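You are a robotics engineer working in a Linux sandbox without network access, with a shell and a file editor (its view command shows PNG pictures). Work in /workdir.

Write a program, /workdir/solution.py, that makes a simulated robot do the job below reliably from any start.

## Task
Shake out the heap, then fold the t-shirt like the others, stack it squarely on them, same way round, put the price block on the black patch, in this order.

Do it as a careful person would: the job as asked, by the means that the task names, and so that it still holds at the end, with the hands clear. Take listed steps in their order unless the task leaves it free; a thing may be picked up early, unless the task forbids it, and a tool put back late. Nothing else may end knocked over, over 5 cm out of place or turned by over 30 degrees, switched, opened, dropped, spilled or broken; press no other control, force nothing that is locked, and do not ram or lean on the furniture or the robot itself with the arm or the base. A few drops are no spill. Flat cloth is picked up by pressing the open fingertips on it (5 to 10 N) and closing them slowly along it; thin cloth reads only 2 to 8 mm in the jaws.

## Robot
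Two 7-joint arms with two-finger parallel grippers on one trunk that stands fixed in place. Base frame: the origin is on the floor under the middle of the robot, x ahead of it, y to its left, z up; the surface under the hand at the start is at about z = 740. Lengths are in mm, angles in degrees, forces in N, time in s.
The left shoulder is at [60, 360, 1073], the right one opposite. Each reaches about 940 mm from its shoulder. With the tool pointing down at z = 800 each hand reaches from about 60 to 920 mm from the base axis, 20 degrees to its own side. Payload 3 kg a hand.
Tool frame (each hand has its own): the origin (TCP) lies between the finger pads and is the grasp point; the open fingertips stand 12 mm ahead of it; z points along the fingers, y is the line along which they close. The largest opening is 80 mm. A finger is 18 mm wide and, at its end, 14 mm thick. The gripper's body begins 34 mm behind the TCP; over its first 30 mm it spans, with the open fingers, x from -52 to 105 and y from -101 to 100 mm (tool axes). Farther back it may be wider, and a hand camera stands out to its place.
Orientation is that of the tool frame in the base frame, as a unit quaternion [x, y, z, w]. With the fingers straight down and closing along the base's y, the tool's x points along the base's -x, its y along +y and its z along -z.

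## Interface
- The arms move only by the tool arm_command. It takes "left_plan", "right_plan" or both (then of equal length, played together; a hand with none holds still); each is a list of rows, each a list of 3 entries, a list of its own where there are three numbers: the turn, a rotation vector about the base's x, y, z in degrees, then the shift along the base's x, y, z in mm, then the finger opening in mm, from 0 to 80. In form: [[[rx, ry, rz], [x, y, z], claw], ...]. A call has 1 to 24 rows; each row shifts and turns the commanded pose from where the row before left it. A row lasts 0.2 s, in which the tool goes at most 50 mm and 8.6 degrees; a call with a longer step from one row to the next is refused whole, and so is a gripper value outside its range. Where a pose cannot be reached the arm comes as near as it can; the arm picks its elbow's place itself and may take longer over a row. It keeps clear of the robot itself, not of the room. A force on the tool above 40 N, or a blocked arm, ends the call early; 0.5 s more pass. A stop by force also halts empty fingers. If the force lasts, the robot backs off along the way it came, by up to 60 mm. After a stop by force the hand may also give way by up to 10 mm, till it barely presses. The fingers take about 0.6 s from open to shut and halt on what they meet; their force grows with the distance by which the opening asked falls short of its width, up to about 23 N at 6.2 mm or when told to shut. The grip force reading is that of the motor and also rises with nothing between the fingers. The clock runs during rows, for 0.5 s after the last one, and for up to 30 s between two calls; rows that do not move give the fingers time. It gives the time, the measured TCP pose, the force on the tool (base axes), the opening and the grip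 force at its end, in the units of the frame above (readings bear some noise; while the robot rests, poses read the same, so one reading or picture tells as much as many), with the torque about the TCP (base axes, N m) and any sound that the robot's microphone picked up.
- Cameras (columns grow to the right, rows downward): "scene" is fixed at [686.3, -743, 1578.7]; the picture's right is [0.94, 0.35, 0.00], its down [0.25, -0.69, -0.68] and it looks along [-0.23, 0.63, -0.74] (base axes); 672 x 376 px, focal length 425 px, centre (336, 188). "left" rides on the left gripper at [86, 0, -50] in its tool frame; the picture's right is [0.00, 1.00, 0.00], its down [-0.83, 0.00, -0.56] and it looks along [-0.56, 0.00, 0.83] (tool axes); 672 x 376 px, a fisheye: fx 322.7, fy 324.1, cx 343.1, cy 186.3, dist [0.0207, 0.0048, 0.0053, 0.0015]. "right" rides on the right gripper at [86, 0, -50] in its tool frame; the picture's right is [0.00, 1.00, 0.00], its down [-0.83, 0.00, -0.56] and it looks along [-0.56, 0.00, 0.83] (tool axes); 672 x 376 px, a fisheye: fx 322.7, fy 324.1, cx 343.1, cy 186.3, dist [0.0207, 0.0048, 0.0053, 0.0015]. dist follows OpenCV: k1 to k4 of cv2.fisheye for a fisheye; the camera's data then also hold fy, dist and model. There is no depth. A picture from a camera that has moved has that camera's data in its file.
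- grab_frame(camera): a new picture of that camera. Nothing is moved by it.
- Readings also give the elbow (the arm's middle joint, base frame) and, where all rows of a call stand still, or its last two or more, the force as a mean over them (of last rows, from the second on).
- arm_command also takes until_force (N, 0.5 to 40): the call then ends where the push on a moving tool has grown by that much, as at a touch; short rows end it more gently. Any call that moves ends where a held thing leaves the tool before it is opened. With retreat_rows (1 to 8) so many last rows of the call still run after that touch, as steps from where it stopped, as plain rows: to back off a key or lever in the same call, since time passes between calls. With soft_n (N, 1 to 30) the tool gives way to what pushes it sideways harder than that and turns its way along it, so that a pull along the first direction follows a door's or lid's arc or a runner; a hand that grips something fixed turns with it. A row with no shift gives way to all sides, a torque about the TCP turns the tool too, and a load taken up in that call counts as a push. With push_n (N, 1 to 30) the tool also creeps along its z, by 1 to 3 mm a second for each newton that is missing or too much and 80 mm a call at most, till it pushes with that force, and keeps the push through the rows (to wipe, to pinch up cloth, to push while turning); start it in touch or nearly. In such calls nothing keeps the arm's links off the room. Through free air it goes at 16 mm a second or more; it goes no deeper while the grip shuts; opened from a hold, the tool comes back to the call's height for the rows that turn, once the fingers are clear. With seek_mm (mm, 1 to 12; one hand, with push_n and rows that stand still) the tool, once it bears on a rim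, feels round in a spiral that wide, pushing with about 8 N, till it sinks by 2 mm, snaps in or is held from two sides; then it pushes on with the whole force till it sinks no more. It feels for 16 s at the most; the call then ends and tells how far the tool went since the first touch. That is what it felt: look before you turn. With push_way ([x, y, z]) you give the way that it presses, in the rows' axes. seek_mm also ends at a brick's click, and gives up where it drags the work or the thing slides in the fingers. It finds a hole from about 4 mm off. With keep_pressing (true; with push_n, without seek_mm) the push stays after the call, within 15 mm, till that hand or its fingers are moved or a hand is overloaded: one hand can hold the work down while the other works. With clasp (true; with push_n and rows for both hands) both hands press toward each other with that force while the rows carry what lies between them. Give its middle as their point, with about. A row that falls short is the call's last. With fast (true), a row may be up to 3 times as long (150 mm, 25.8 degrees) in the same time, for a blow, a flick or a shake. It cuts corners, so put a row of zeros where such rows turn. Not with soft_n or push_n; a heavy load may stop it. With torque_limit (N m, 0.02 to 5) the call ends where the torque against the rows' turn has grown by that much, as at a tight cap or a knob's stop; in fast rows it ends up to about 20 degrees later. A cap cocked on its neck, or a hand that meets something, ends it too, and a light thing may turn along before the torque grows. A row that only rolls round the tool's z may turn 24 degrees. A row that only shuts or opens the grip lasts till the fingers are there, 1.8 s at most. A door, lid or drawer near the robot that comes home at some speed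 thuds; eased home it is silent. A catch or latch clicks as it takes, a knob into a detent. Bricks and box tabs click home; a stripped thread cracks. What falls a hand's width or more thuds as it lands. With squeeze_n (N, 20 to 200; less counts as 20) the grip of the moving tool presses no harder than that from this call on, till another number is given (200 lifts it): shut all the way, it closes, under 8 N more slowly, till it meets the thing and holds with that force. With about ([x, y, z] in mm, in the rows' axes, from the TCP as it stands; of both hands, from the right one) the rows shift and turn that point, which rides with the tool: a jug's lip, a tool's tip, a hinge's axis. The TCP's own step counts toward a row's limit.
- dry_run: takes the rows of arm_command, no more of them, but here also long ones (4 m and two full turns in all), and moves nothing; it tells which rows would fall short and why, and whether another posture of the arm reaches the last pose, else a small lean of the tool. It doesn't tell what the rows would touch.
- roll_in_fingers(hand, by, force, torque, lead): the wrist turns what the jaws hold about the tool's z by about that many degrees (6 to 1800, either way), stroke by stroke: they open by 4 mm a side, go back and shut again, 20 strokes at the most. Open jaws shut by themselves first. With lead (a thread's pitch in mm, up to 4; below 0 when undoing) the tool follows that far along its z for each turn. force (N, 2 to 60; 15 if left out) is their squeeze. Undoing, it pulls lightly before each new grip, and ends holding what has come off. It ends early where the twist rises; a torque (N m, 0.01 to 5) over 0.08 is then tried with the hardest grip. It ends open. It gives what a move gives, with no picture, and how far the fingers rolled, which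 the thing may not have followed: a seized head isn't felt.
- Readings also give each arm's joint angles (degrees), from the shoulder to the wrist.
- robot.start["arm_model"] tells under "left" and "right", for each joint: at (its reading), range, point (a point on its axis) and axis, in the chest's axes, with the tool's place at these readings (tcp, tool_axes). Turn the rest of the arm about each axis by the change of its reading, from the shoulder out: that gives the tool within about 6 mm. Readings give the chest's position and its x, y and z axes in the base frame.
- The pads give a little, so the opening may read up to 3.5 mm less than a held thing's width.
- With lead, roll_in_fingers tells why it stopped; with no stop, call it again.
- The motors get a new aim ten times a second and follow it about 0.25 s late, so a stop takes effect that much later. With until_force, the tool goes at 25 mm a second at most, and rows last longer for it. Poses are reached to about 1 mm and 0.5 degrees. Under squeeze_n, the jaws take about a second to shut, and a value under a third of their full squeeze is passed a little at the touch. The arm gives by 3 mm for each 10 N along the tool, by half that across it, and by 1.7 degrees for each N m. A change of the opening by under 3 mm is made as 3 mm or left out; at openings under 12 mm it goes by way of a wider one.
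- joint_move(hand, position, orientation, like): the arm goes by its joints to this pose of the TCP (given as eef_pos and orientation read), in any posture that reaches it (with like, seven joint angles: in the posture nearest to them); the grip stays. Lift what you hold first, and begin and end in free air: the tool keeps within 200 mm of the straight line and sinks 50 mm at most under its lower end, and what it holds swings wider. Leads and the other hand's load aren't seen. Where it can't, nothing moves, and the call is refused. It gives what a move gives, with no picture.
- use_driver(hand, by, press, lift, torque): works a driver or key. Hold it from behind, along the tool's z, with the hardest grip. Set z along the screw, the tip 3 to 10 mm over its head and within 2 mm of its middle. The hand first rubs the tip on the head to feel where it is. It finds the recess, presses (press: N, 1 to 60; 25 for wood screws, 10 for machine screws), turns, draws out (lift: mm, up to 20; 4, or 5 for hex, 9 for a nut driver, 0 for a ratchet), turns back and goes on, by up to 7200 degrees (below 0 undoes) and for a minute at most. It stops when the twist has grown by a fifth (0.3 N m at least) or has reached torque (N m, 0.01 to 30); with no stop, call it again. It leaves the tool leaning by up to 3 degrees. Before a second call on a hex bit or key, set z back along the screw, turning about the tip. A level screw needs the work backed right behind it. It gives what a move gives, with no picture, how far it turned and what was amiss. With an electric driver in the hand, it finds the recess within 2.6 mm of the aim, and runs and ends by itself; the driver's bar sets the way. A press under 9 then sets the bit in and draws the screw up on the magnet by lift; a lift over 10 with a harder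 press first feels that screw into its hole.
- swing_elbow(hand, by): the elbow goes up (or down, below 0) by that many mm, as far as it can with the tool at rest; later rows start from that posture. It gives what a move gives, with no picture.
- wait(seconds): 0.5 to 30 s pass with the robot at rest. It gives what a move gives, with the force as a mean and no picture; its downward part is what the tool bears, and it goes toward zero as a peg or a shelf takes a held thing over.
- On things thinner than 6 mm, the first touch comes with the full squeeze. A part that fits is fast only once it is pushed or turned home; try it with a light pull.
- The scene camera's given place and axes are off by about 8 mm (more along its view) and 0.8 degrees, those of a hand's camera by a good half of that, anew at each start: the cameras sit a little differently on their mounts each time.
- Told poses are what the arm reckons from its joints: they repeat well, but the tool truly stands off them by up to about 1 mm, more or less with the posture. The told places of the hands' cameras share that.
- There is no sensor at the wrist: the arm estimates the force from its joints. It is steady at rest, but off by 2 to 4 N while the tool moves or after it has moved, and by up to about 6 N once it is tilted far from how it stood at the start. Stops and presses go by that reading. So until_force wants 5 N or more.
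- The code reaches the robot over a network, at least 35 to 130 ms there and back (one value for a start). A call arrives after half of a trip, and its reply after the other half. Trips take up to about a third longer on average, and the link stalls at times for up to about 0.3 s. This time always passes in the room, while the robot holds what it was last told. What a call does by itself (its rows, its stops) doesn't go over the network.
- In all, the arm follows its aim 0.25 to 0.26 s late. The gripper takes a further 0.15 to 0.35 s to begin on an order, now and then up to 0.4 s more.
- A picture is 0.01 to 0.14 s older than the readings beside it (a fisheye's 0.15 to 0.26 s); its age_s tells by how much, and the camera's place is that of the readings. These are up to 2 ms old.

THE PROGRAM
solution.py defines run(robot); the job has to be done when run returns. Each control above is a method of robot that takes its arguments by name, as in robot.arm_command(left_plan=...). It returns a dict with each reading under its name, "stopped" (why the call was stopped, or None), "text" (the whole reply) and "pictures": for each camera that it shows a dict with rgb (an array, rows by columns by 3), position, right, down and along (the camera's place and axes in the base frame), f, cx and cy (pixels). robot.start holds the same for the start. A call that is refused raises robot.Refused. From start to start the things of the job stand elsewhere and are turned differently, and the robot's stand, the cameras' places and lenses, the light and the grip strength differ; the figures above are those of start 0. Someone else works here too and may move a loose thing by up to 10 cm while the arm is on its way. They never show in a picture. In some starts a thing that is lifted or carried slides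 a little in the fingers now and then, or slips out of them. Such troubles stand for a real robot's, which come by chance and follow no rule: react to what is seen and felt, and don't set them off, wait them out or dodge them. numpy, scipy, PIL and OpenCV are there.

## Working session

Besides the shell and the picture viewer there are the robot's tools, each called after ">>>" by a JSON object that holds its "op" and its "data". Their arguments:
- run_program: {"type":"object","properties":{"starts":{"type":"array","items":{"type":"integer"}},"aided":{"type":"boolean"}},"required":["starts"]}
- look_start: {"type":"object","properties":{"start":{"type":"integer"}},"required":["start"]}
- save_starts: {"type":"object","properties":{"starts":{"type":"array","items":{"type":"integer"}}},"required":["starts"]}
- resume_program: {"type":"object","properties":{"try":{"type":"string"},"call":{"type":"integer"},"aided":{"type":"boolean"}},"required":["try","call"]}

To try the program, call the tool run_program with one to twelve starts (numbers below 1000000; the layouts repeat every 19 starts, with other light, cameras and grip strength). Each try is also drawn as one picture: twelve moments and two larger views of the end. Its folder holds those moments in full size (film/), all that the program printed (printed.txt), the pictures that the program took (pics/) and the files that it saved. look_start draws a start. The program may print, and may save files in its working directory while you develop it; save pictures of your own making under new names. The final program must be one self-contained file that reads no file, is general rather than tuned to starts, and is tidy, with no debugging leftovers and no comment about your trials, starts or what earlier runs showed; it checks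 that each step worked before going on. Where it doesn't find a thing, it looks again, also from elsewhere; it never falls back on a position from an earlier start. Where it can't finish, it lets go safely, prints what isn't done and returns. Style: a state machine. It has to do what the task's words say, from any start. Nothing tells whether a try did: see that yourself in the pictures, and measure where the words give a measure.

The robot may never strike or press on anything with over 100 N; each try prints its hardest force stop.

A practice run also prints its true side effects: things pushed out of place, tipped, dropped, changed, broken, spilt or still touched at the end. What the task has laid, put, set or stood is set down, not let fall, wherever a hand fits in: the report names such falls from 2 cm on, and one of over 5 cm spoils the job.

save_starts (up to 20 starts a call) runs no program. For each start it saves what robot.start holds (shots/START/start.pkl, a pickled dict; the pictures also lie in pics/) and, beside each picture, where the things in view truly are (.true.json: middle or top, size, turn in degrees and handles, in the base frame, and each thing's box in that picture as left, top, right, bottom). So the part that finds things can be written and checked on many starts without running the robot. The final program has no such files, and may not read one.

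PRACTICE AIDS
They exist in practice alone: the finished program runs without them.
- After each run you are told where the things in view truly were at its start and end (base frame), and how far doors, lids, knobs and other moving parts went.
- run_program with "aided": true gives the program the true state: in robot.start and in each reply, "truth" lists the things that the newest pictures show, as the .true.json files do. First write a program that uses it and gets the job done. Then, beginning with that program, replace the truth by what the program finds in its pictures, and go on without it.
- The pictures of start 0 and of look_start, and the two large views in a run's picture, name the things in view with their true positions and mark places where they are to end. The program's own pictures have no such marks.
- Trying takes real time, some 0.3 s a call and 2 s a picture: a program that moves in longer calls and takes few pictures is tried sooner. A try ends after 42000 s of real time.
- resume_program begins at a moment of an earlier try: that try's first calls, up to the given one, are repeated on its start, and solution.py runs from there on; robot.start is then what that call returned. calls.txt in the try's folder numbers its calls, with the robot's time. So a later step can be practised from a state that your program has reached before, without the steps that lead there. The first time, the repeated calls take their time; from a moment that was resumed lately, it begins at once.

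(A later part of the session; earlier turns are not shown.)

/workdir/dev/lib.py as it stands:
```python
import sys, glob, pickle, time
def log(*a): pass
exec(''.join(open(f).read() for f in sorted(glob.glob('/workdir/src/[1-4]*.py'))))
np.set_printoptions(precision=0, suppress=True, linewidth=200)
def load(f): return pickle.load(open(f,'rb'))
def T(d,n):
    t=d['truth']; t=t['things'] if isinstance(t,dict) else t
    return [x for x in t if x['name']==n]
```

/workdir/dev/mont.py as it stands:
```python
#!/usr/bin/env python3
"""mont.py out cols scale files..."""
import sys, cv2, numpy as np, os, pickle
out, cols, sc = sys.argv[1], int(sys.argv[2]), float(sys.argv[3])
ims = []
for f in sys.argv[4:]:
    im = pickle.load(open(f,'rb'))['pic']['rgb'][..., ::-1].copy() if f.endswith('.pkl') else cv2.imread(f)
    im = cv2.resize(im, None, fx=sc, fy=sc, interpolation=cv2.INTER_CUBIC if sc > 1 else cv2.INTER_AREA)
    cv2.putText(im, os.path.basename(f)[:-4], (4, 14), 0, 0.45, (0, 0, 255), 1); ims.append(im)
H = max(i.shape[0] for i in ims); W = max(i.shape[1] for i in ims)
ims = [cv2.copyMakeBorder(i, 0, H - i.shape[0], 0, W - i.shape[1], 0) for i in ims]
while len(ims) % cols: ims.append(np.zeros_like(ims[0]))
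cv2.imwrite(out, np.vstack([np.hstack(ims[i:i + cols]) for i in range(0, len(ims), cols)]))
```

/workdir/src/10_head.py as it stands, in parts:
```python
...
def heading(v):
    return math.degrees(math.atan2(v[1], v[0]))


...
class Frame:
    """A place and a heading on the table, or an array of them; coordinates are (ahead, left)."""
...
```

>>> {"op": "run_program", "data": {"starts": [93,94,95,96,97,98,99,100,101,102,103,104], "aided": true}}

```text
start 93: the program ran to its end; ended at 326 s after 267 calls; force stops 0; side effects: none; picture: runs/045_start93/film.png
truly, at the start (base frame, mm): green t-shirt middle [649.0, 357.0, 775.0], its own corners (two of the hem, then the upper outer ends) [[629.0, 259.0, 742.0], [678.0, 336.0, 741.0], [743.0, 395.0, 741.0], [545.0, 366.0, 741.0]], the middle of its top edge [653.0, 462.0, 748.0], 22% lying open; price block middle [640.0, -222.0, 755.0], turned -42.0 degrees; black patch top [793.0, -296.0, 754.0], turned -47.0 degrees; pine display board middle [880.0, -214.0, 747.0], turned -47.0 degrees; folded green t-shirt middle [915.0, -186.0, 782.0], turned -45.0 degrees; folded green t-shirt middle [916.0, -178.0, 762.0], turned -48.0 degrees
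truly, at the end (base frame, mm): green t-shirt middle [916.0, -169.0, 802.0], its own corners (two of the hem, then the upper outer ends) [[888.0, -42.0, 793.0], [1023.0, -176.0, 799.0], [931.0, -140.0, 800.0], [961.0, -161.0, 806.0]], the middle of its top edge [998.0, -98.0, 785.0], 34% lying open; price block middle [796.0, -282.0, 769.0], turned -45.0 degrees; black patch top [798.0, -282.0, 754.0], turned -44.0 degrees; pine display board middle [881.0, -195.0, 747.0], turned -44.0 degrees; folded green t-shirt middle [915.0, -165.0, 782.0], turned -42.0 degrees; folded green t-shirt middle [916.0, -157.0, 762.0], turned -45.0 degrees
Done

start 94: the program ran to its end; ended at 402 s after 312 calls; force stops 0; side effects: none; picture: runs/045_start94/film.png
truly, at the start (base frame, mm): green t-shirt middle [644.0, 549.0, 775.0], its own corners (two of the hem, then the upper outer ends) [[594.0, 463.0, 742.0], [665.0, 520.0, 741.0], [745.0, 555.0, 741.0], [549.0, 590.0, 741.0]], the middle of its top edge [681.0, 647.0, 748.0], 23% lying open; price block middle [629.0, -55.0, 755.0], turned -34.0 degrees; black patch top [764.0, -170.0, 754.0], turned -49.0 degrees; pine display board middle [854.0, -91.0, 747.0], turned -49.0 degrees; folded green t-shirt middle [891.0, -64.0, 782.0], turned -48.0 degrees
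truly, at the end (base frame, mm): green t-shirt middle [887.0, -60.0, 804.0], its own corners (two of the hem, then the upper outer ends) [[882.0, 76.0, 791.0], [996.0, -53.0, 800.0], [946.0, -79.0, 803.0], [901.0, -22.0, 801.0]], the middle of its top edge [961.0, 10.0, 795.0], 31% lying open; price block middle [764.0, -162.0, 769.0], turned -48.0 degrees; black patch top [768.0, -162.0, 754.0], turned -48.0 degrees; desk lamp middle [736.0, -651.0, 1088.0], turned -135.0 degrees; desk lamp switch middle [754.0, -735.0, 882.0], slid to -0.0 (shut 0.0, open 2.0); pine display board middle [857.0, -81.0, 747.0], turned -48.0 degrees; top left craft chest drawer middle [656.0, -700.0, 693.0], slid to 0.0 (shut 0.0, open 343.0); folded green t-shirt middle [894.0, -55.0, 782.0], turned -47.0 degrees
truly, parts that move: desk lamp switch slides from 0 (shut) to 2 (open) mm: -0 at the start, -0 to -0 on the way, -0 at the end; top left craft chest drawer slides from 0 (shut) to 343 (open) mm: 0 at the start, 0 to 0 on the way, 0 at the end
Done

start 95: the program ran to its end; ended at 303 s after 226 calls; force stops 0; side effects: none; picture: runs/045_start95/film.png
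truly, at the start (base frame, mm): green t-shirt middle [748.0, 158.0, 775.0], its own corners (two of the hem, then the upper outer ends) [[649.0, 172.0, 742.0], [728.0, 127.0, 741.0], [791.0, 66.0, 741.0], [750.0, 262.0, 741.0]], the middle of its top edge [853.0, 161.0, 748.0], 23% lying open; price block middle [343.0, -235.0, 755.0], turned -92.0 degrees; black patch top [413.0, -412.0, 754.0], turned -90.0 degrees; folded green t-shirt middle [578.0, -417.0, 782.0], turned -89.0 degrees; folded green t-shirt middle [584.0, -411.0, 762.0], turned -92.0 degrees; pine display board middle [533.0, -413.0, 747.0], turned -90.0 degrees
truly, at the end (base frame, mm): green t-shirt middle [571.0, -419.0, 805.0], its own corners (two of the hem, then the upper outer ends) [[654.0, -336.0, 798.0], [653.0, -481.0, 800.0], [601.0, -451.0, 808.0], [587.0, -371.0, 800.0]], the middle of its top edge [675.0, -426.0, 794.0], 31% lying open; price block middle [413.0, -410.0, 769.0], turned -92.0 degrees; black patch top [415.0, -412.0, 754.0], turned -90.0 degrees; folded green t-shirt middle [579.0, -415.0, 782.0], turned -89.0 degrees; folded green t-shirt middle [586.0, -410.0, 762.0], turned -91.0 degrees; pine display board middle [535.0, -411.0, 747.0], turned -90.0 degrees
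Done

start 96: the program ran to its end; ended at 415 s after 297 calls; force stops 0; side effects: stall board was pushed out of place; picture: runs/045_start96/film.png
truly, at the start (base frame, mm): green t-shirt middle [677.0, 442.0, 775.0], its own corners (two of the hem, then the upper outer ends) [[641.0, 349.0, 742.0], [703.0, 416.0, 741.0], [776.0, 464.0, 741.0], [577.0, 467.0, 741.0]], the middle of its top edge [698.0, 545.0, 748.0], 23% lying open; price block middle [630.0, -193.0, 755.0], turned -63.0 degrees; black patch top [780.0, -320.0, 754.0], turned -46.0 degrees; folded green t-shirt middle [901.0, -207.0, 782.0], turned -44.0 degrees; pine display board middle [866.0, -236.0, 747.0], turned -46.0 degrees; folded green t-shirt middle [902.0, -199.0, 762.0], turned -47.0 degrees
truly, at the end (base frame, mm): green t-shirt middle [740.0, 10.0, 804.0], its own corners (two of the hem, then the upper outer ends) [[798.0, 110.0, 805.0], [844.0, -81.0, 788.0], [776.0, -2.0, 798.0], [751.0, 63.0, 800.0]], the middle of its top edge [837.0, 43.0, 795.0], 32% lying open; price block middle [630.0, -193.0, 755.0], turned -63.0 degrees; black patch top [588.0, -17.0, 754.0], turned -76.0 degrees; pine display board middle [704.0, 13.0, 747.0], turned -76.0 degrees; folded green t-shirt middle [748.0, 20.0, 782.0], turned -74.0 degrees; folded green t-shirt middle [747.0, 24.0, 762.0], turned -77.0 degrees
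Not done: slide the board back to its place
Not done: stack it on the pile
Not done: put the price block on the patch

start 97: the program ran to its end; ended at 326 s after 247 calls; force stops 0; side effects: none; picture: runs/045_start97/film.png
truly, at the start (base frame, mm): green t-shirt middle [664.0, 80.0, 775.0], its own corners (two of the hem, then the upper outer ends) [[580.0, 27.0, 742.0], [669.0, 44.0, 741.0], [756.0, 38.0, 741.0], [599.0, 161.0, 741.0]], the middle of its top edge [743.0, 150.0, 748.0], 23% lying open; price block middle [315.0, -329.0, 755.0], turned -98.0 degrees; black patch top [337.0, -526.0, 754.0], turned -98.0 degrees; folded green t-shirt middle [499.0, -553.0, 782.0], turned -97.0 degrees; folded green t-shirt middle [504.0, -549.0, 762.0], turned -99.0 degrees; pine display board middle [455.0, -543.0, 747.0], turned -98.0 degrees
truly, at the end (base frame, mm): green t-shirt middle [498.0, -548.0, 804.0], its own corners (two of the hem, then the upper outer ends) [[585.0, -474.0, 798.0], [564.0, -667.0, 793.0], [530.0, -596.0, 801.0], [524.0, -521.0, 799.0]], the middle of its top edge [603.0, -551.0, 794.0], 33% lying open; price block middle [340.0, -527.0, 769.0], turned -96.0 degrees; black patch top [342.0, -527.0, 754.0], turned -97.0 degrees; folded green t-shirt middle [510.0, -546.0, 762.0], turned -98.0 degrees; pine display board middle [461.0, -541.0, 747.0], turned -97.0 degrees
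Done

start 98: the program ran to its end; ended at 638 s after 697 calls; force stops 0; side effects: tee pile tipped; tee pile tipped; stall board on the floor; tee pile on the floor; tee pile on the floor; stall board was pushed out of place; picture: runs/045_start98/film.png
truly, at the start (base frame, mm): green t-shirt middle [660.0, 389.0, 775.0], its own corners (two of the hem, then the upper outer ends) [[617.0, 299.0, 742.0], [683.0, 362.0, 741.0], [760.0, 403.0, 741.0], [562.0, 423.0, 741.0]], the middle of its top edge [689.0, 490.0, 748.0], 23% lying open; price block middle [616.0, -195.0, 755.0], turned -60.0 degrees; black patch top [835.0, -304.0, 754.0], turned -35.0 degrees; folded green t-shirt middle [934.0, -172.0, 782.0], turned -34.0 degrees; pine display board middle [904.0, -206.0, 747.0], turned -35.0 degrees; folded green t-shirt middle [930.0, -162.0, 762.0], turned -37.0 degrees
truly, at the end (base frame, mm): green t-shirt middle [555.0, 89.0, 753.0], its own corners (two of the hem, then the upper outer ends) [[462.0, 146.0, 756.0], [462.0, 38.0, 771.0], [567.0, 119.0, 757.0], [570.0, 90.0, 747.0]], the middle of its top edge [465.0, 107.0, 742.0], 29% lying open; price block middle [616.0, -195.0, 755.0], turned -60.0 degrees; black patch top [604.0, -489.0, 37.0], turned 83.0 degrees
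truly, parts that move: top left craft chest drawer slides from 0 (shut) to 343 (open) mm: 0 at the start, 0 to 0 on the way, 0 at the end; desk lamp switch slides from 0 (shut) to 2 (open) mm: -0 at the start, -0 to -0 on the way, -0 at the end
fetch_board: a hand did not get to its place
fetch_board: a hand did not get to its place
fetch_board: a hand did not get to its place
fetch_board: a hand did not get to its place
fetch_board: a hand did not get to its place
fetch_board: a hand did not get to its place
fetch_board: a hand did not get to its place
fetch_board: a hand did not get to its place
fetch_board: a hand did not get to its place
fetch_board: a hand did not get to its place
fetch_board: a hand did not get to its place
fetch_board: the board is not to be seen
fetch_board: the board is not to be seen
fetch_board: the board is not to be seen
fetch_board: the board is not to be seen
fetch_board: the board is not to be seen
fetch_board: the board is not to be seen
return_board: the board is not to be seen
return_board: the board is not to be seen
return_board: the board is not to be seen
return_board: the board is not to be seen
return_board: the board is not to be seen
return_board: the board is not to be seen
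return_board: the board is not to be seen
return_board: the board is not to be seen
return_board: the board is not to be seen
return_board: the board is not to be seen
return_board: the board is not to be seen
return_board: the board is not to be seen
return_board: the board is not to be seen
return_board: the board is not to be seen
return_board: the board is not to be seen
return_board: the board is not to be seen
return_board: the board is not to be seen
return_board: the board is not to be seen
Not done: slide the board back to its place
Not done: stack it on the pile
Not done: put the price block on the patch

start 99: the program ran to its end; ended at 346 s after 279 calls; force stops 0; side effects: none; picture: runs/045_start99/film.png
truly, at the start (base frame, mm): green t-shirt middle [679.0, 406.0, 775.0], its own corners (two of the hem, then the upper outer ends) [[628.0, 319.0, 742.0], [700.0, 376.0, 741.0], [780.0, 411.0, 741.0], [583.0, 447.0, 741.0]], the middle of its top edge [716.0, 504.0, 748.0], 22% lying open; price block middle [648.0, -203.0, 755.0], turned -49.0 degrees; black patch top [805.0, -335.0, 754.0], turned -39.0 degrees; folded green t-shirt middle [913.0, -210.0, 782.0], turned -38.0 degrees; folded green t-shirt middle [910.0, -200.0, 762.0], turned -41.0 degrees; pine display board middle [881.0, -242.0, 747.0], turned -39.0 degrees
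truly, at the end (base frame, mm): green t-shirt middle [909.0, -207.0, 804.0], its own corners (two of the hem, then the upper outer ends) [[898.0, -91.0, 798.0], [1010.0, -181.0, 799.0], [956.0, -185.0, 804.0], [945.0, -207.0, 810.0]], the middle of its top edge [970.0, -125.0, 794.0], 31% lying open; price block middle [805.0, -329.0, 769.0], turned -38.0 degrees; black patch top [807.0, -328.0, 754.0], turned -37.0 degrees; pine display board middle [879.0, -231.0, 747.0], turned -37.0 degrees; folded green t-shirt middle [909.0, -197.0, 782.0], turned -35.0 degrees; folded green t-shirt middle [905.0, -187.0, 762.0], turned -38.0 degrees
Done

start 100: the program ran to its end; ended at 381 s after 334 calls; force stops 0; side effects: none; picture: runs/045_start100/film.png
truly, at the start (base frame, mm): green t-shirt middle [683.0, 422.0, 775.0], its own corners (two of the hem, then the upper outer ends) [[608.0, 356.0, 742.0], [693.0, 387.0, 741.0], [781.0, 395.0, 741.0], [605.0, 491.0, 741.0]], the middle of its top edge [749.0, 503.0, 748.0], 22% lying open; price block middle [653.0, -217.0, 755.0], turned -40.0 degrees; black patch top [831.0, -316.0, 754.0], turned -41.0 degrees; folded green t-shirt middle [942.0, -193.0, 782.0], turned -39.0 degrees; pine display board middle [910.0, -225.0, 747.0], turned -41.0 degrees; folded green t-shirt middle [940.0, -184.0, 762.0], turned -42.0 degrees
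truly, at the end (base frame, mm): green t-shirt middle [936.0, -185.0, 803.0], its own corners (two of the hem, then the upper outer ends) [[943.0, -81.0, 800.0], [1055.0, -209.0, 766.0], [972.0, -183.0, 797.0], [931.0, -159.0, 802.0]], the middle of its top edge [999.0, -101.0, 792.0], 33% lying open; price block middle [830.0, -310.0, 769.0], turned -40.0 degrees; black patch top [826.0, -305.0, 754.0], turned -41.0 degrees; pine display board middle [904.0, -214.0, 747.0], turned -41.0 degrees; folded green t-shirt middle [937.0, -182.0, 782.0], turned -40.0 degrees; folded green t-shirt middle [936.0, -173.0, 762.0], turned -42.0 degrees
place_block: the price block is not in the fingers
place_block: the price block is not to be seen
Done

start 101: the program ran to its end; ended at 347 s after 263 calls; force stops 0; side effects: none; picture: runs/045_start101/film.png
truly, at the start (base frame, mm): green t-shirt middle [795.0, 184.0, 775.0], its own corners (two of the hem, then the upper outer ends) [[695.0, 177.0, 742.0], [782.0, 150.0, 741.0], [856.0, 103.0, 741.0], [776.0, 286.0, 741.0]], the middle of its top edge [897.0, 208.0, 748.0], 22% lying open; price block middle [303.0, -232.0, 755.0], turned -89.0 degrees; black patch top [342.0, -414.0, 754.0], turned -96.0 degrees; folded green t-shirt middle [505.0, -435.0, 782.0], turned -95.0 degrees; folded green t-shirt middle [511.0, -431.0, 762.0], turned -97.0 degrees; pine display board middle [461.0, -427.0, 747.0], turned -96.0 degrees
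truly, at the end (base frame, mm): green t-shirt middle [501.0, -439.0, 805.0], its own corners (two of the hem, then the upper outer ends) [[591.0, -365.0, 801.0], [567.0, -545.0, 795.0], [528.0, -423.0, 798.0], [528.0, -461.0, 811.0]], the middle of its top edge [600.0, -460.0, 794.0], 32% lying open; price block middle [345.0, -415.0, 769.0], turned -97.0 degrees; black patch top [348.0, -415.0, 754.0], turned -96.0 degrees; folded green t-shirt middle [511.0, -437.0, 782.0], turned -95.0 degrees; folded green t-shirt middle [517.0, -433.0, 762.0], turned -98.0 degrees; pine display board middle [467.0, -429.0, 747.0], turned -96.0 degrees
fold_corners: the cloth is not in the fingers
Done

start 102: the program ran to its end; ended at 424 s after 333 calls; force stops 0; side effects: none; picture: runs/045_start102/film.png
truly, at the start (base frame, mm): green t-shirt middle [718.0, 173.0, 775.0], its own corners (two of the hem, then the upper outer ends) [[619.0, 163.0, 742.0], [707.0, 139.0, 741.0], [782.0, 95.0, 741.0], [695.0, 275.0, 741.0]], the middle of its top edge [819.0, 202.0, 748.0], 23% lying open; price block middle [366.0, -252.0, 755.0], turned -103.0 degrees; black patch top [405.0, -427.0, 754.0], turned -96.0 degrees; folded green t-shirt middle [569.0, -448.0, 782.0], turned -95.0 degrees; pine display board middle [524.0, -440.0, 747.0], turned -96.0 degrees; folded green t-shirt middle [574.0, -444.0, 762.0], turned -97.0 degrees
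truly, at the end (base frame, mm): green t-shirt middle [562.0, -441.0, 804.0], its own corners (two of the hem, then the upper outer ends) [[644.0, -362.0, 799.0], [627.0, -520.0, 799.0], [567.0, -454.0, 797.0], [612.0, -403.0, 798.0]], the middle of its top edge [670.0, -457.0, 794.0], 33% lying open; price block middle [408.0, -428.0, 769.0], turned -95.0 degrees; black patch top [410.0, -429.0, 754.0], turned -95.0 degrees; folded green t-shirt middle [574.0, -448.0, 782.0], turned -94.0 degrees; folded green t-shirt middle [580.0, -443.0, 762.0], turned -97.0 degrees; pine display board middle [530.0, -440.0, 747.0], turned -95.0 degrees
fold_corners: the cloth is not in the fingers
Done

start 103: the program ran to its end; ended at 674 s after 477 calls; force stops 0; side effects: none; picture: runs/045_start103/film.png
truly, at the start (base frame, mm): green t-shirt middle [678.0, 419.0, 775.0], its own corners (two of the hem, then the upper outer ends) [[634.0, 330.0, 742.0], [701.0, 391.0, 741.0], [779.0, 432.0, 741.0], [580.0, 454.0, 741.0]], the middle of its top edge [708.0, 520.0, 748.0], 23% lying open; price block middle [631.0, -215.0, 755.0], turned -20.0 degrees; black patch top [800.0, -281.0, 754.0], turned -54.0 degrees; pine display board middle [897.0, -211.0, 747.0], turned -54.0 degrees
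truly, at the end (base frame, mm): green t-shirt middle [573.0, 195.0, 745.0], its own corners (two of the hem, then the upper outer ends) [[806.0, 248.0, 745.0], [702.0, -5.0, 750.0], [454.0, 65.0, 741.0], [572.0, 358.0, 741.0]], the middle of its top edge [409.0, 264.0, 742.0], 92% lying open; price block middle [631.0, -215.0, 755.0], turned -20.0 degrees; black patch top [800.0, -281.0, 754.0], turned -54.0 degrees; pine display board middle [897.0, -211.0, 747.0], turned -54.0 degrees; folded green t-shirt middle [936.0, -188.0, 782.0], turned -53.0 degrees; folded green t-shirt middle [937.0, -182.0, 762.0], turned -56.0 degrees
fold_corners: the cloth is not in the fingers
fold_corners: the cloth is not in the fingers
Not done: shake out the heap
Not done: fold the t-shirt
Not done: stack it on the pile
Not done: put the price block on the patch

start 104: the program ran to its end; ended at 421 s after 304 calls; force stops 0; side effects: none; picture: runs/045_start104/film.png
truly, at the start (base frame, mm): green t-shirt middle [602.0, 368.0, 775.0], its own corners (two of the hem, then the upper outer ends) [[552.0, 282.0, 742.0], [623.0, 339.0, 741.0], [703.0, 374.0, 741.0], [506.0, 409.0, 741.0]], the middle of its top edge [638.0, 467.0, 748.0], 23% lying open; price block middle [621.0, -187.0, 755.0], turned -49.0 degrees; black patch top [825.0, -307.0, 754.0], turned -43.0 degrees
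truly, at the end (base frame, mm): green t-shirt middle [940.0, -191.0, 802.0], its own corners (two of the hem, then the upper outer ends) [[943.0, -73.0, 798.0], [1065.0, -200.0, 754.0], [1001.0, -213.0, 806.0], [929.0, -158.0, 797.0]], the middle of its top edge [1013.0, -120.0, 794.0], 34% lying open; price block middle [823.0, -303.0, 769.0], turned -45.0 degrees; black patch top [824.0, -302.0, 754.0], turned -43.0 degrees; pine display board middle [906.0, -215.0, 747.0], turned -43.0 degrees; folded green t-shirt middle [940.0, -184.0, 782.0], turned -42.0 degrees; folded green t-shirt middle [940.0, -176.0, 762.0], turned -44.0 degrees
Done
```

```bash
cd /workdir; sed -n '/== fetch_board/,$p' runs/045_start98/log.txt | sed 's/|l \[[^|]*|r/|r/' | cut -c1-200 | grep -v '^#[0-9]* pic' | head -120
```

```text
== fetch_board (after call 164)
#166 [1968s 220] fetch_board/see_board/search/look |r [768,-280,1060] Fz0.6 w79.8 q[9,38,-3,64,2,86,-1] Ey-326
BOARD [ 835. -303.] 55.0 -120 226 103
SLIDE [ 835. -303.] 55 -> [ 712. -387.] 50 drag
#169 [1973s 225] fetch_board/slide_board/drag_board |r [834,-320,766] Fz3.5 w65.9 q[1,67,4,58,-4,56,-50] Ey-350
#171 [1975s 226] fetch_board/slide_board/drag_board |r [834,-320,766] Fz15.4 w66.0 q[1,67,4,57,-4,56,-50] Ey-350
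#173 [1978s 228] fetch_board/slide_board/drag_board |r [715,-401,765] Fz21.6 w65.4 q[-7,45,3,101,-2,34,-52] Ey-388
#175 [1979s 229] fetch_board/slide_board/drag_board |r [692,-418,874] Fz-0.1 w65.8 q[-8,30,3,108,-4,44,-53] Ey-386
== fetch_board (after call 175)
#177 [1980s 232] fetch_board/see_board/search/look |r [722,-357,1045] Fz-2.4 w79.8 q[2,36,-3,67,2,96,-1] Ey-354
BOARD [ 716. -384.] 50.2 -5 193 59
SLIDE [ 716. -384.] 50 -> [ 600. -470.] 47 drag
#180 [1985s 236] fetch_board/slide_board/drag_board |r [712,-400,766] Fz4.6 w65.9 q[-6,44,3,101,-4,35,-52] Ey-387
#182 [1986s 238] fetch_board/slide_board/drag_board |r [712,-400,766] Fz14.8 w65.9 q[-6,44,3,101,-4,35,-52] Ey-387
#184 [1989s 240] fetch_board/slide_board/drag_board |r [595,-487,737] Fz1.0 w65.8 q[-15,36,2,124,-4,20,-58] Ey-425
TROUBLE a hand did not get to its place
#185 >> REFUSED dry_run let_go give rows for one hand, or as many for the one as for the other
#187 [1990s 241] let_go |r [594,-486,880] Fz-0.8 w65.8 q[-16,17,3,128,-2,36,-59] Ey-404
== fetch_board (after call 187)
#189 [1992s 244] fetch_board/see_board/search/look |r [726,-356,1045] Fz1.0 w79.8 q[0,38,1,65,-1,97,0] Ey-360
#192 [1994s 245] fetch_board/see_board/search/look |r [685,-426,1037] Fz1.0 w79.8 q[-5,36,-1,69,1,102,0] Ey-385
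BOARD [ 655. -426.] 38.7 -36 225 68
SLIDE [ 655. -426.] 39 -> [ 480. -500.] 34 drag
#195 [1999s 250] fetch_board/slide_board/drag_board |r [649,-443,764] Fz3.2 w65.8 q[-11,37,3,115,-4,28,-44] Ey-406
#197 [2000s 251] fetch_board/slide_board/drag_board |r [649,-443,755] Fz3.5 w65.7 q[-11,39,3,115,-4,27,-44] Ey-407
#199 [2002s 253] fetch_board/slide_board/drag_board |r [469,-517,706] Fz-1.2 w65.8 q[-12,34,-8,140,-11,12,-42] Ey-420
TROUBLE a hand did not get to its place
#200 >> REFUSED dry_run let_go give rows for one hand, or as many for the one as for the other
#202 [2004s 256] let_go |r [470,-516,880] Fz1.4 w65.8 q[-12,4,-8,146,-11,36,-45] Ey-392
== fetch_board (after call 202)
#204 [2006s 258] fetch_board/see_board/search/look |r [702,-404,1038] Fz0.7 w79.8 q[-2,38,-3,65,2,102,-1] Ey-372
BOARD [ 656. -426.] 38.7 -36 225 68
SLIDE [ 656. -426.] 39 -> [ 480. -500.] 34 drag
#207 [2010s 263] fetch_board/slide_board/drag_board |r [649,-440,765] Fz2.8 w65.7 q[-9,37,1,115,-2,28,-45] Ey-399
#209 [2012s 264] fetch_board/slide_board/drag_board |r [649,-441,755] Fz2.2 w65.7 q[-10,39,2,115,-1,27,-46] Ey-401
#211 [2014s 267] fetch_board/slide_board/drag_board |r [470,-516,718] Fz-0.3 w65.8 q[-10,32,-9,141,-8,13,-44] Ey-413
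TROUBLE a hand did not get to its place
#212 >> REFUSED dry_run let_go give rows for one hand, or as many for the one as for the other
#214 [2015s 269] let_go |r [471,-514,880] Fz-0.6 w65.8 q[-8,4,-11,146,-10,36,-44] Ey-390
== fetch_board (after call 214)
#216 [2017s 272] fetch_board/see_board/search/look |r [703,-403,1039] Fz0.1 w79.8 q[0,38,-6,65,3,102,-2] Ey-368
BOARD [ 655. -426.] 38.7 -36 224 67
SLIDE [ 655. -426.] 39 -> [ 480. -500.] 34 drag
#219 [2022s 276] fetch_board/slide_board/drag_board |r [649,-441,765] Fz3.3 w65.7 q[-7,37,-1,115,1,28,-47] Ey-393
#221 [2023s 278] fetch_board/slide_board/drag_board |r [649,-441,756] Fz3.8 w65.7 q[-7,38,0,115,1,27,-47] Ey-394
#223 [2025s 280] fetch_board/slide_board/drag_board |r [470,-516,712] Fz-1.3 w65.8 q[-8,33,-10,140,-5,12,-46] Ey-408
TROUBLE a hand did not get to its place
#224 >> REFUSED dry_run let_go give rows for one hand, or as many for the one as for the other
#226 [2027s 282] let_go |r [470,-516,880] Fz-0.8 w65.8 q[-5,4,-14,146,-10,36,-45] Ey-389
== fetch_board (after call 226)
#228 [2028s 285] fetch_board/see_board/search/look |r [703,-402,1039] Fz1.1 w79.8 q[2,38,-9,65,5,102,-2] Ey-364
BOARD [ 654. -426.] 38.7 -36 224 67
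SLIDE [ 654. -426.] 39 -> [ 480. -500.] 34 drag
#231 [2033s 290] fetch_board/slide_board/drag_board |r [647,-442,765] Fz4.1 w65.8 q[-5,37,-2,116,3,27,-49] Ey-387
#233 [2035s 291] fetch_board/slide_board/drag_board |r [647,-442,755] Fz3.8 w65.7 q[-5,38,-2,115,3,27,-49] Ey-388
#235 [2037s 294] fetch_board/slide_board/drag_board |r [469,-517,708] Fz-1.3 w65.8 q[-7,34,-11,140,-2,12,-49] Ey-406
TROUBLE a hand did not get to its place
#236 >> REFUSED dry_run let_go give rows for one hand, or as many for the one as for the other
#238 [2039s 296] let_go |r [470,-516,880] Fz0.6 w65.8 q[-3,4,-17,146,-9,36,-46] Ey-388
== fetch_board (after call 238)
#240 [2041s 299] fetch_board/see_board/search/look |r [701,-404,1038] Fz0.1 w79.8 q[3,38,-11,66,6,102,-3] Ey-361
BOARD [ 654. -426.] 38.7 -35 224 67
SLIDE [ 654. -426.] 39 -> [ 480. -500.] 34 drag
#243 [2045s 304] fetch_board/slide_board/drag_board |r [648,-442,765] Fz4.1 w65.7 q[-3,37,-5,116,7,28,-51] Ey-379
#245 [2047s 305] fetch_board/slide_board/drag_board |r [647,-442,756] Fz2.4 w65.7 q[-3,38,-5,115,7,27,-51] Ey-380
#247 [2049s 307] fetch_board/slide_board/drag_board |r [469,-517,711] Fz1.7 w65.8 q[-4,33,-13,141,2,12,-51] Ey-397
TROUBLE a hand did not get to its place
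#248 >> REFUSED dry_run let_go give rows for one hand, or as many for the one as for the other
#250 [2050s 309] let_go |r [470,-515,880] Fz-0.2 w65.8 q[3,4,-22,146,-9,36,-45] Ey-386
== fetch_board (after call 250)
#252 [2052s 312] fetch_board/see_board/search/look |r [702,-401,1038] Fz0.0 w79.8 q[6,39,-15,65,8,102,-4] Ey-354
BOARD [ 653. -426.] 38.7 -34 223 66
SLIDE [ 653. -426.] 39 -> [ 480. -500.] 34 drag
#255 [2056s 316] fetch_board/slide_board/drag_board |r [645,-442,766] Fz1.6 w65.8 q[1,37,-8,116,10,27,-54] Ey-368
#257 [2058s 318] fetch_board/slide_board/drag_board |r [645,-442,754] Fz0.8 w65.7 q[0,39,-8,116,10,26,-54] Ey-369
#259 [2060s 320] fetch_board/slide_board/drag_board |r [469,-517,706] Fz0.9 w65.8 q[-2,35,-14,140,7,12,-55] Ey-390
TROUBLE a hand did not get to its place
#260 >> REFUSED dry_run let_go give rows for one hand, or as many for the one as for the other
#262 [2061s 322] let_go |r [469,-517,880] Fz0.7 w65.8 q[7,4,-26,146,-8,36,-46] Ey-384
== fetch_board (after call 262)
#264 [2063s 324] fetch_board/see_board/search/look |r [700,-403,1040] Fz1.4 w79.8 q[9,39,-19,66,10,102,-6] Ey-348
BOARD [ 653. -427.] 38.7 -36 225 68
SLIDE [ 653. -427.] 39 -> [ 480. -500.] 34 drag
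#267 [2067s 329] fetch_board/slide_board/drag_board |r [647,-443,764] Fz2.4 w65.7 q[4,38,-12,115,16,28,-57] Ey-357
#269 [2068s 330] fetch_board/slide_board/drag_board |r [647,-443,754] Fz2.4 w65.7 q[4,39,-11,115,16,27,-57] Ey-358
#271 [2070s 333] fetch_board/slide_board/drag_board |r [469,-516,709] Fz-0.5 w65.8 q[2,35,-16,140,13,13,-59] Ey-377
TROUBLE a hand did not get to its place
#272 >> REFUSED dry_run let_go give rows for one hand, or as many for the one as for the other
#274 [2072s 335] let_go |r [469,-516,880] Fz-0.6 w65.8 q[15,5,-34,146,-8,36,-46] Ey-380
== fetch_board (after call 274)
#276 [2073s 338] fetch_board/see_board/search/look |r [701,-405,1037] Fz0.1 w79.8 q[12,40,-26,66,13,102,-8] Ey-339
#277 [2075s 340] fetch_board/see_board/search/look/straighten |r [701,-404,1037] Fz0.1 w79.8 q[-4,37,0,67,0,101,0] Ey-377
BOARD [ 653. -426.] 38.3 -36 225 67
SLIDE [ 653. -426.] 38 -> [ 470. -500.] 33 drag
#280 [2079s 345] fetch_board/slide_board/drag_board |r [646,-442,765] Fz1.7 w65.7 q[-11,37,3,116,-4,28,-44] Ey-406
#282 [2080s 346] fetch_board/slide_board/drag_board |r [646,-443,754] Fz3.2 w65.7 q[-12,38,3,115,-4,27,-44] Ey-408
#284 [2082s 348] fetch_board/slide_board/drag_board |r [458,-517,705] Fz0.7 w65.8 q[-11,33,-9,142,-11,11,-41] Ey-418
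TROUBLE a hand did not get to its place
#285 >> REFUSED dry_run let_go give rows for one hand, or as many for the one as for the other
#287 [2083s 350] let_go |r [458,-517,880] Fz0.1 w65.8 q[-10,2,-10,147,-12,36,-43] Ey-391
== fetch_board (after call 287)
#289 [2085s 352] fetch_board/see_board/search/look |r [700,-401,1039] Fz-1.0 w79.8 q[-1,38,-4,66,2,102,-1] Ey-370
BOARD [ 652. -426.] 38.7 -34 223 66
SLIDE [ 652. -426.] 39 -> [ 480. -500.] 34 drag
#292 [2089s 357] fetch_board/slide_board/drag_board |r [646,-443,764] Fz3.2 w65.7 q[-9,37,1,116,-1,27,-46] Ey-398
#294 [2091s 358] fetch_board/slide_board/drag_board |r [646,-443,754] Fz2.8 w65.7 q[-9,38,1,115,-1,26,-46] Ey-399
#296 [2093s 360] fetch_board/slide_board/drag_board |r [470,-517,707] Fz1.4 w65.8 q[-9,34,-10,140,-7,12,-44] Ey-411
TROUBLE a hand did not get to its place
#297 >> REFUSED dry_run let_go give rows for one hand, or as many for the one as for the other
#299 [2094s 362] let_go |r [469,-517,880] Fz0.3 w65.8 q[-6,4,-13,146,-11,35,-44] Ey-390
== fetch_board (after call 299)
#301 [2095s 364] fetch_board/see_board/search/look |r [701,-401,1039] Fz0.8 w79.8 q[1,38,-8,66,4,102,-2] Ey-365
BOARD [ 652. -426.] 38.7 -33 223 66
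SLIDE [ 652. -426.] 39 -> [ 480. -500.] 34 drag
#304 [2100s 368] fetch_board/slide_board/drag_board |r [645,-443,764] Fz1.5 w65.8 q[-6,37,-2,116,3,27,-49] Ey-391
#306 [2101s 370] fetch_board/slide_board/drag_board |r [645,-443,750] Fz-0.2 w65.7 q[-7,39,-1,115,3,26,-49] Ey-392
#308 [2104s 372] fetch_board/slide_board/drag_board |r [469,-516,703] Fz-1.6 w65.8 q[-7,35,-11,140,-2,11,-48] Ey-405
      >> heard: thud, thud
TROUBLE a hand did not get to its place
#309 >> REFUSED dry_run let_go give rows for one hand, or as many for the one as for the other
```

View /workdir/runs/045_start98/film.png

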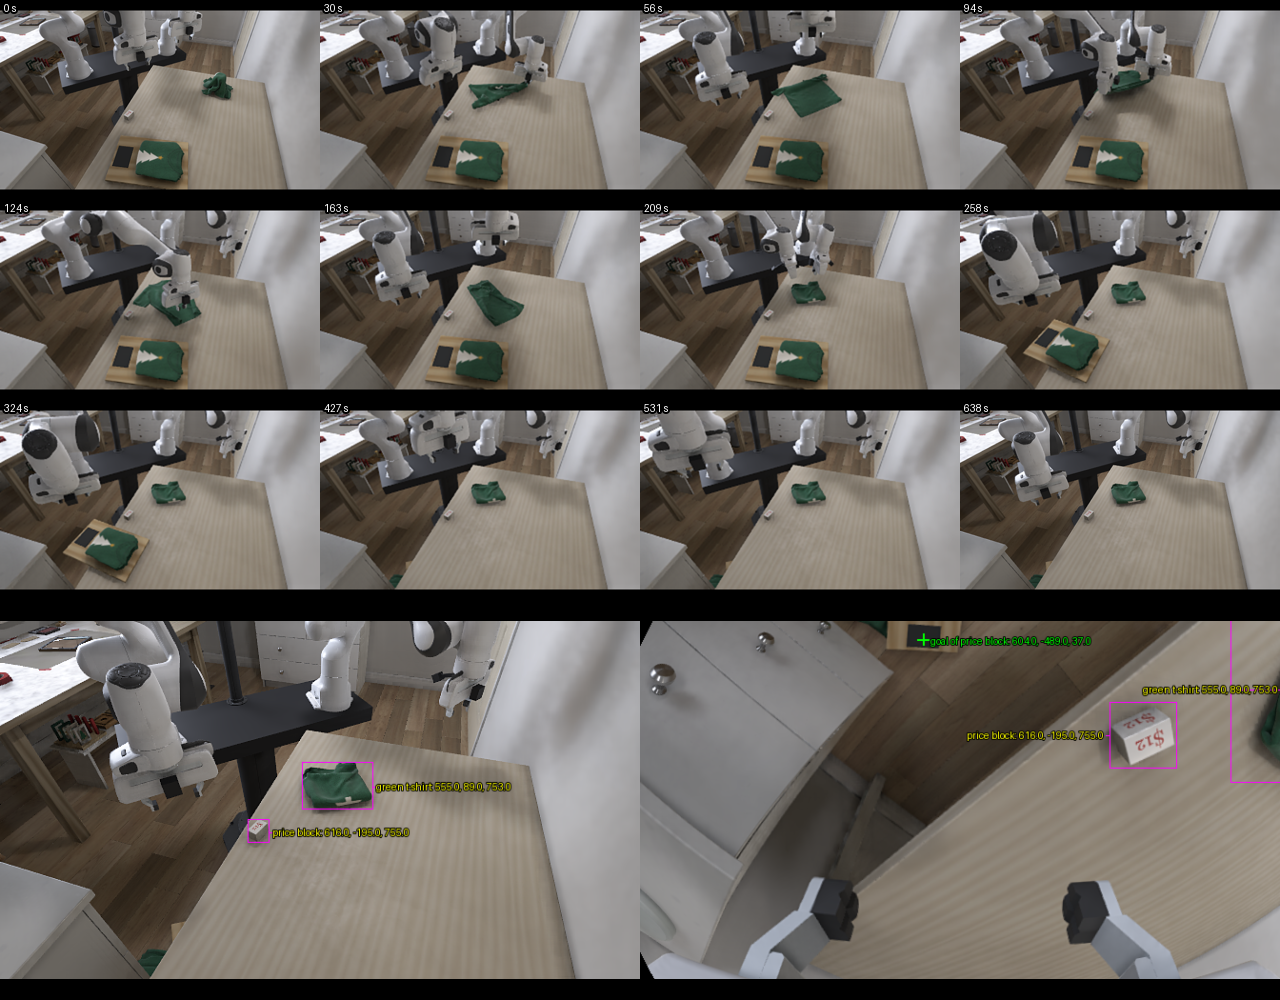

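```bash
cd /workdir && cat > /tmp/p.py <<'E'
exec(open('/workdir/dev/lib.py').read())
for d in sorted(glob.glob('/workdir/runs/04[45]*')+glob.glob('/workdir/runs/039*')):
    f=sorted(glob.glob(d+'/job_*.pkl'))
    if not f: continue
    J=load(f[0]); home=Frame(*J['home']); blk=Frame(*J['block'])
    print(d[-12:],int(d.split('start')[1])%19,round(home.angle),[(round(heading(n)),int(o-home.origin@n),int(o-blk.origin@n)) for n,o in J['edges']], np.round(J['work'][0]),J['work'][1])
E
python3 /tmp/p.py;  python3 dev/mont.py /tmp/a.png 2 1 runs/045_start98/v_0[1-4]_survey.pkl
```

```text
/039_start57 0 0 [(0, 680, 751), (-180, 119, 48), (90, 747, 569), (-90, 564, 742)] [570.  30.] 0.0
/039_start58 1 45 [(46, 701, 712), (-134, 78, 67), (136, 756, 558)] [590. 210.] -30.0
/039_start59 2 -8 [(-180, 93, 69), (90, 759, 564)] [560. -30.] 0.0
/039_start61 4 51 [(44, 697, 722), (-136, 86, 61), (134, 785, 575)] [580. 200.] -25.0
/039_start63 6 -7 [(-1, 701, 746), (179, 102, 57), (89, 751, 567), (-91, 548, 732)] [580.  30.] 0.0
/039_start64 7 -6 [(1, 694, 731), (-179, 105, 68), (-89, 553, 730)] [570.  50.] 0.0
/039_start66 9 47 [(46, 683, 743), (-134, 112, 52), (136, 768, 532)] [590. 210.] -30.0
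/039_start68 11 6 [(-1, 660, 751), (179, 135, 44), (89, 808, 585), (-91, 503, 726)] [550. -40.] 0.0
/039_start69 12 -3 [(-180, 101, 63), (90, 765, 569), (-90, 518, 714)] [570.  20.] 0.0
/039_start73 16 0 [(0, 704, 755), (-180, 99, 48), (90, 752, 564)] [ 580. -140.] 15.0
/039_start74 17 43 [(45, 694, 752), (-135, 109, 51), (135, 753, 589)] [580. 190.] -25.0
/039_start75 18 41 [(45, 710, 739), (-135, 85, 56), (135, 734, 552)] [540. 300.] -30.0
/044_start76 0 0 [(-1, 662, 738), (179, 117, 41), (89, 735, 560), (-91, 544, 719)] [550.  10.] 0.0
/044_start77 1 45 [(45, 707, 731), (-135, 76, 52), (135, 752, 548)] [590. 210.] -30.0
/044_start78 2 -8 [(0, 690, 711), (-180, 89, 68)] [540. -30.] 0.0
/044_start79 3 54 [(45, 657, 740), (-135, 138, 55), (135, 783, 545)] [590. 210.] -30.0
/044_start81 5 49 [(45, 685, 739), (-135, 122, 68), (135, 787, 591)] [580. 190.] -25.0
/044_start82 6 -6 [(-1, 683, 724), (179, 96, 55), (89, 739, 557), (-91, 556, 738)] [540.  10.] 0.0
/044_start84 8 36 [(45, 671, 746), (-135, 120, 45), (135, 739, 568)] [570. 190.] -25.0
/044_start86 10 49 [(45, 685, 743), (-135, 102, 44), (135, 777, 568)] [560. 250.] -30.0
/044_start87 11 5 [(1, 668, 753), (-179, 131, 46), (91, 795, 570), (-89, 512, 737)] [570.  40.] 0.0
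/044_start90 14 -4 [(0, 684, 751), (-180, 115, 48), (90, 773, 575), (-90, 526, 724)] [560.  50.] 0.0
/044_start91 15 55 [(45, 655, 710), (-135, 132, 77), (135, 778, 567)] [590. 200.] -30.0
/044_start92 16 0 [(0, 698, 748), (-180, 101, 51), (90, 744, 562)] [ 580. -160.] 20.0
045_start100 5 49 [(45, 666, 728), (-135, 125, 63), (135, 792, 592)] [570. 180.] -25.0
045_start101 6 -6 [(-1, 685, 727), (179, 98, 56), (89, 746, 563), (-91, 557, 740)] [590.  10.] 0.0
045_start102 7 -7 [(1, 703, 739), (-179, 104, 68), (-89, 564, 740)] [580.  30.] 0.0
045_start103 8 36 [(44, 674, 746), (-136, 121, 49), (134, 747, 583)] [570. 190.] -25.0
045_start104 9 47 [(45, 670, 735), (-135, 121, 56), (135, 777, 542)] [580. 210.] -30.0
/045_start93 17 45 [(45, 684, 748), (-135, 115, 51), (135, 747, 580)] [580. 190.] -25.0
/045_start94 18 41 [(-135, 72, 50), (135, 733, 553)] [540. 310.] -30.0
/045_start95 0 0 [(0, 678, 750), (-180, 117, 45), (90, 741, 566), (-90, 566, 741)] [560.  30.] 0.0
/045_start96 1 45 [(45, 710, 732), (-135, 81, 59), (135, 756, 555)] [590. 210.] -30.0
/045_start97 2 -8 [(0, 717, 738), (-180, 86, 65), (90, 762, 564)] [540. -30.] 0.0
/045_start98 3 54 [(45, 653, 739), (135, 771, 532)] [570.  80.] -5.0
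/045_start99 4 51 [(45, 711, 731), (-135, 88, 68), (135, 781, 575)] [570. 190.] -25.0
```

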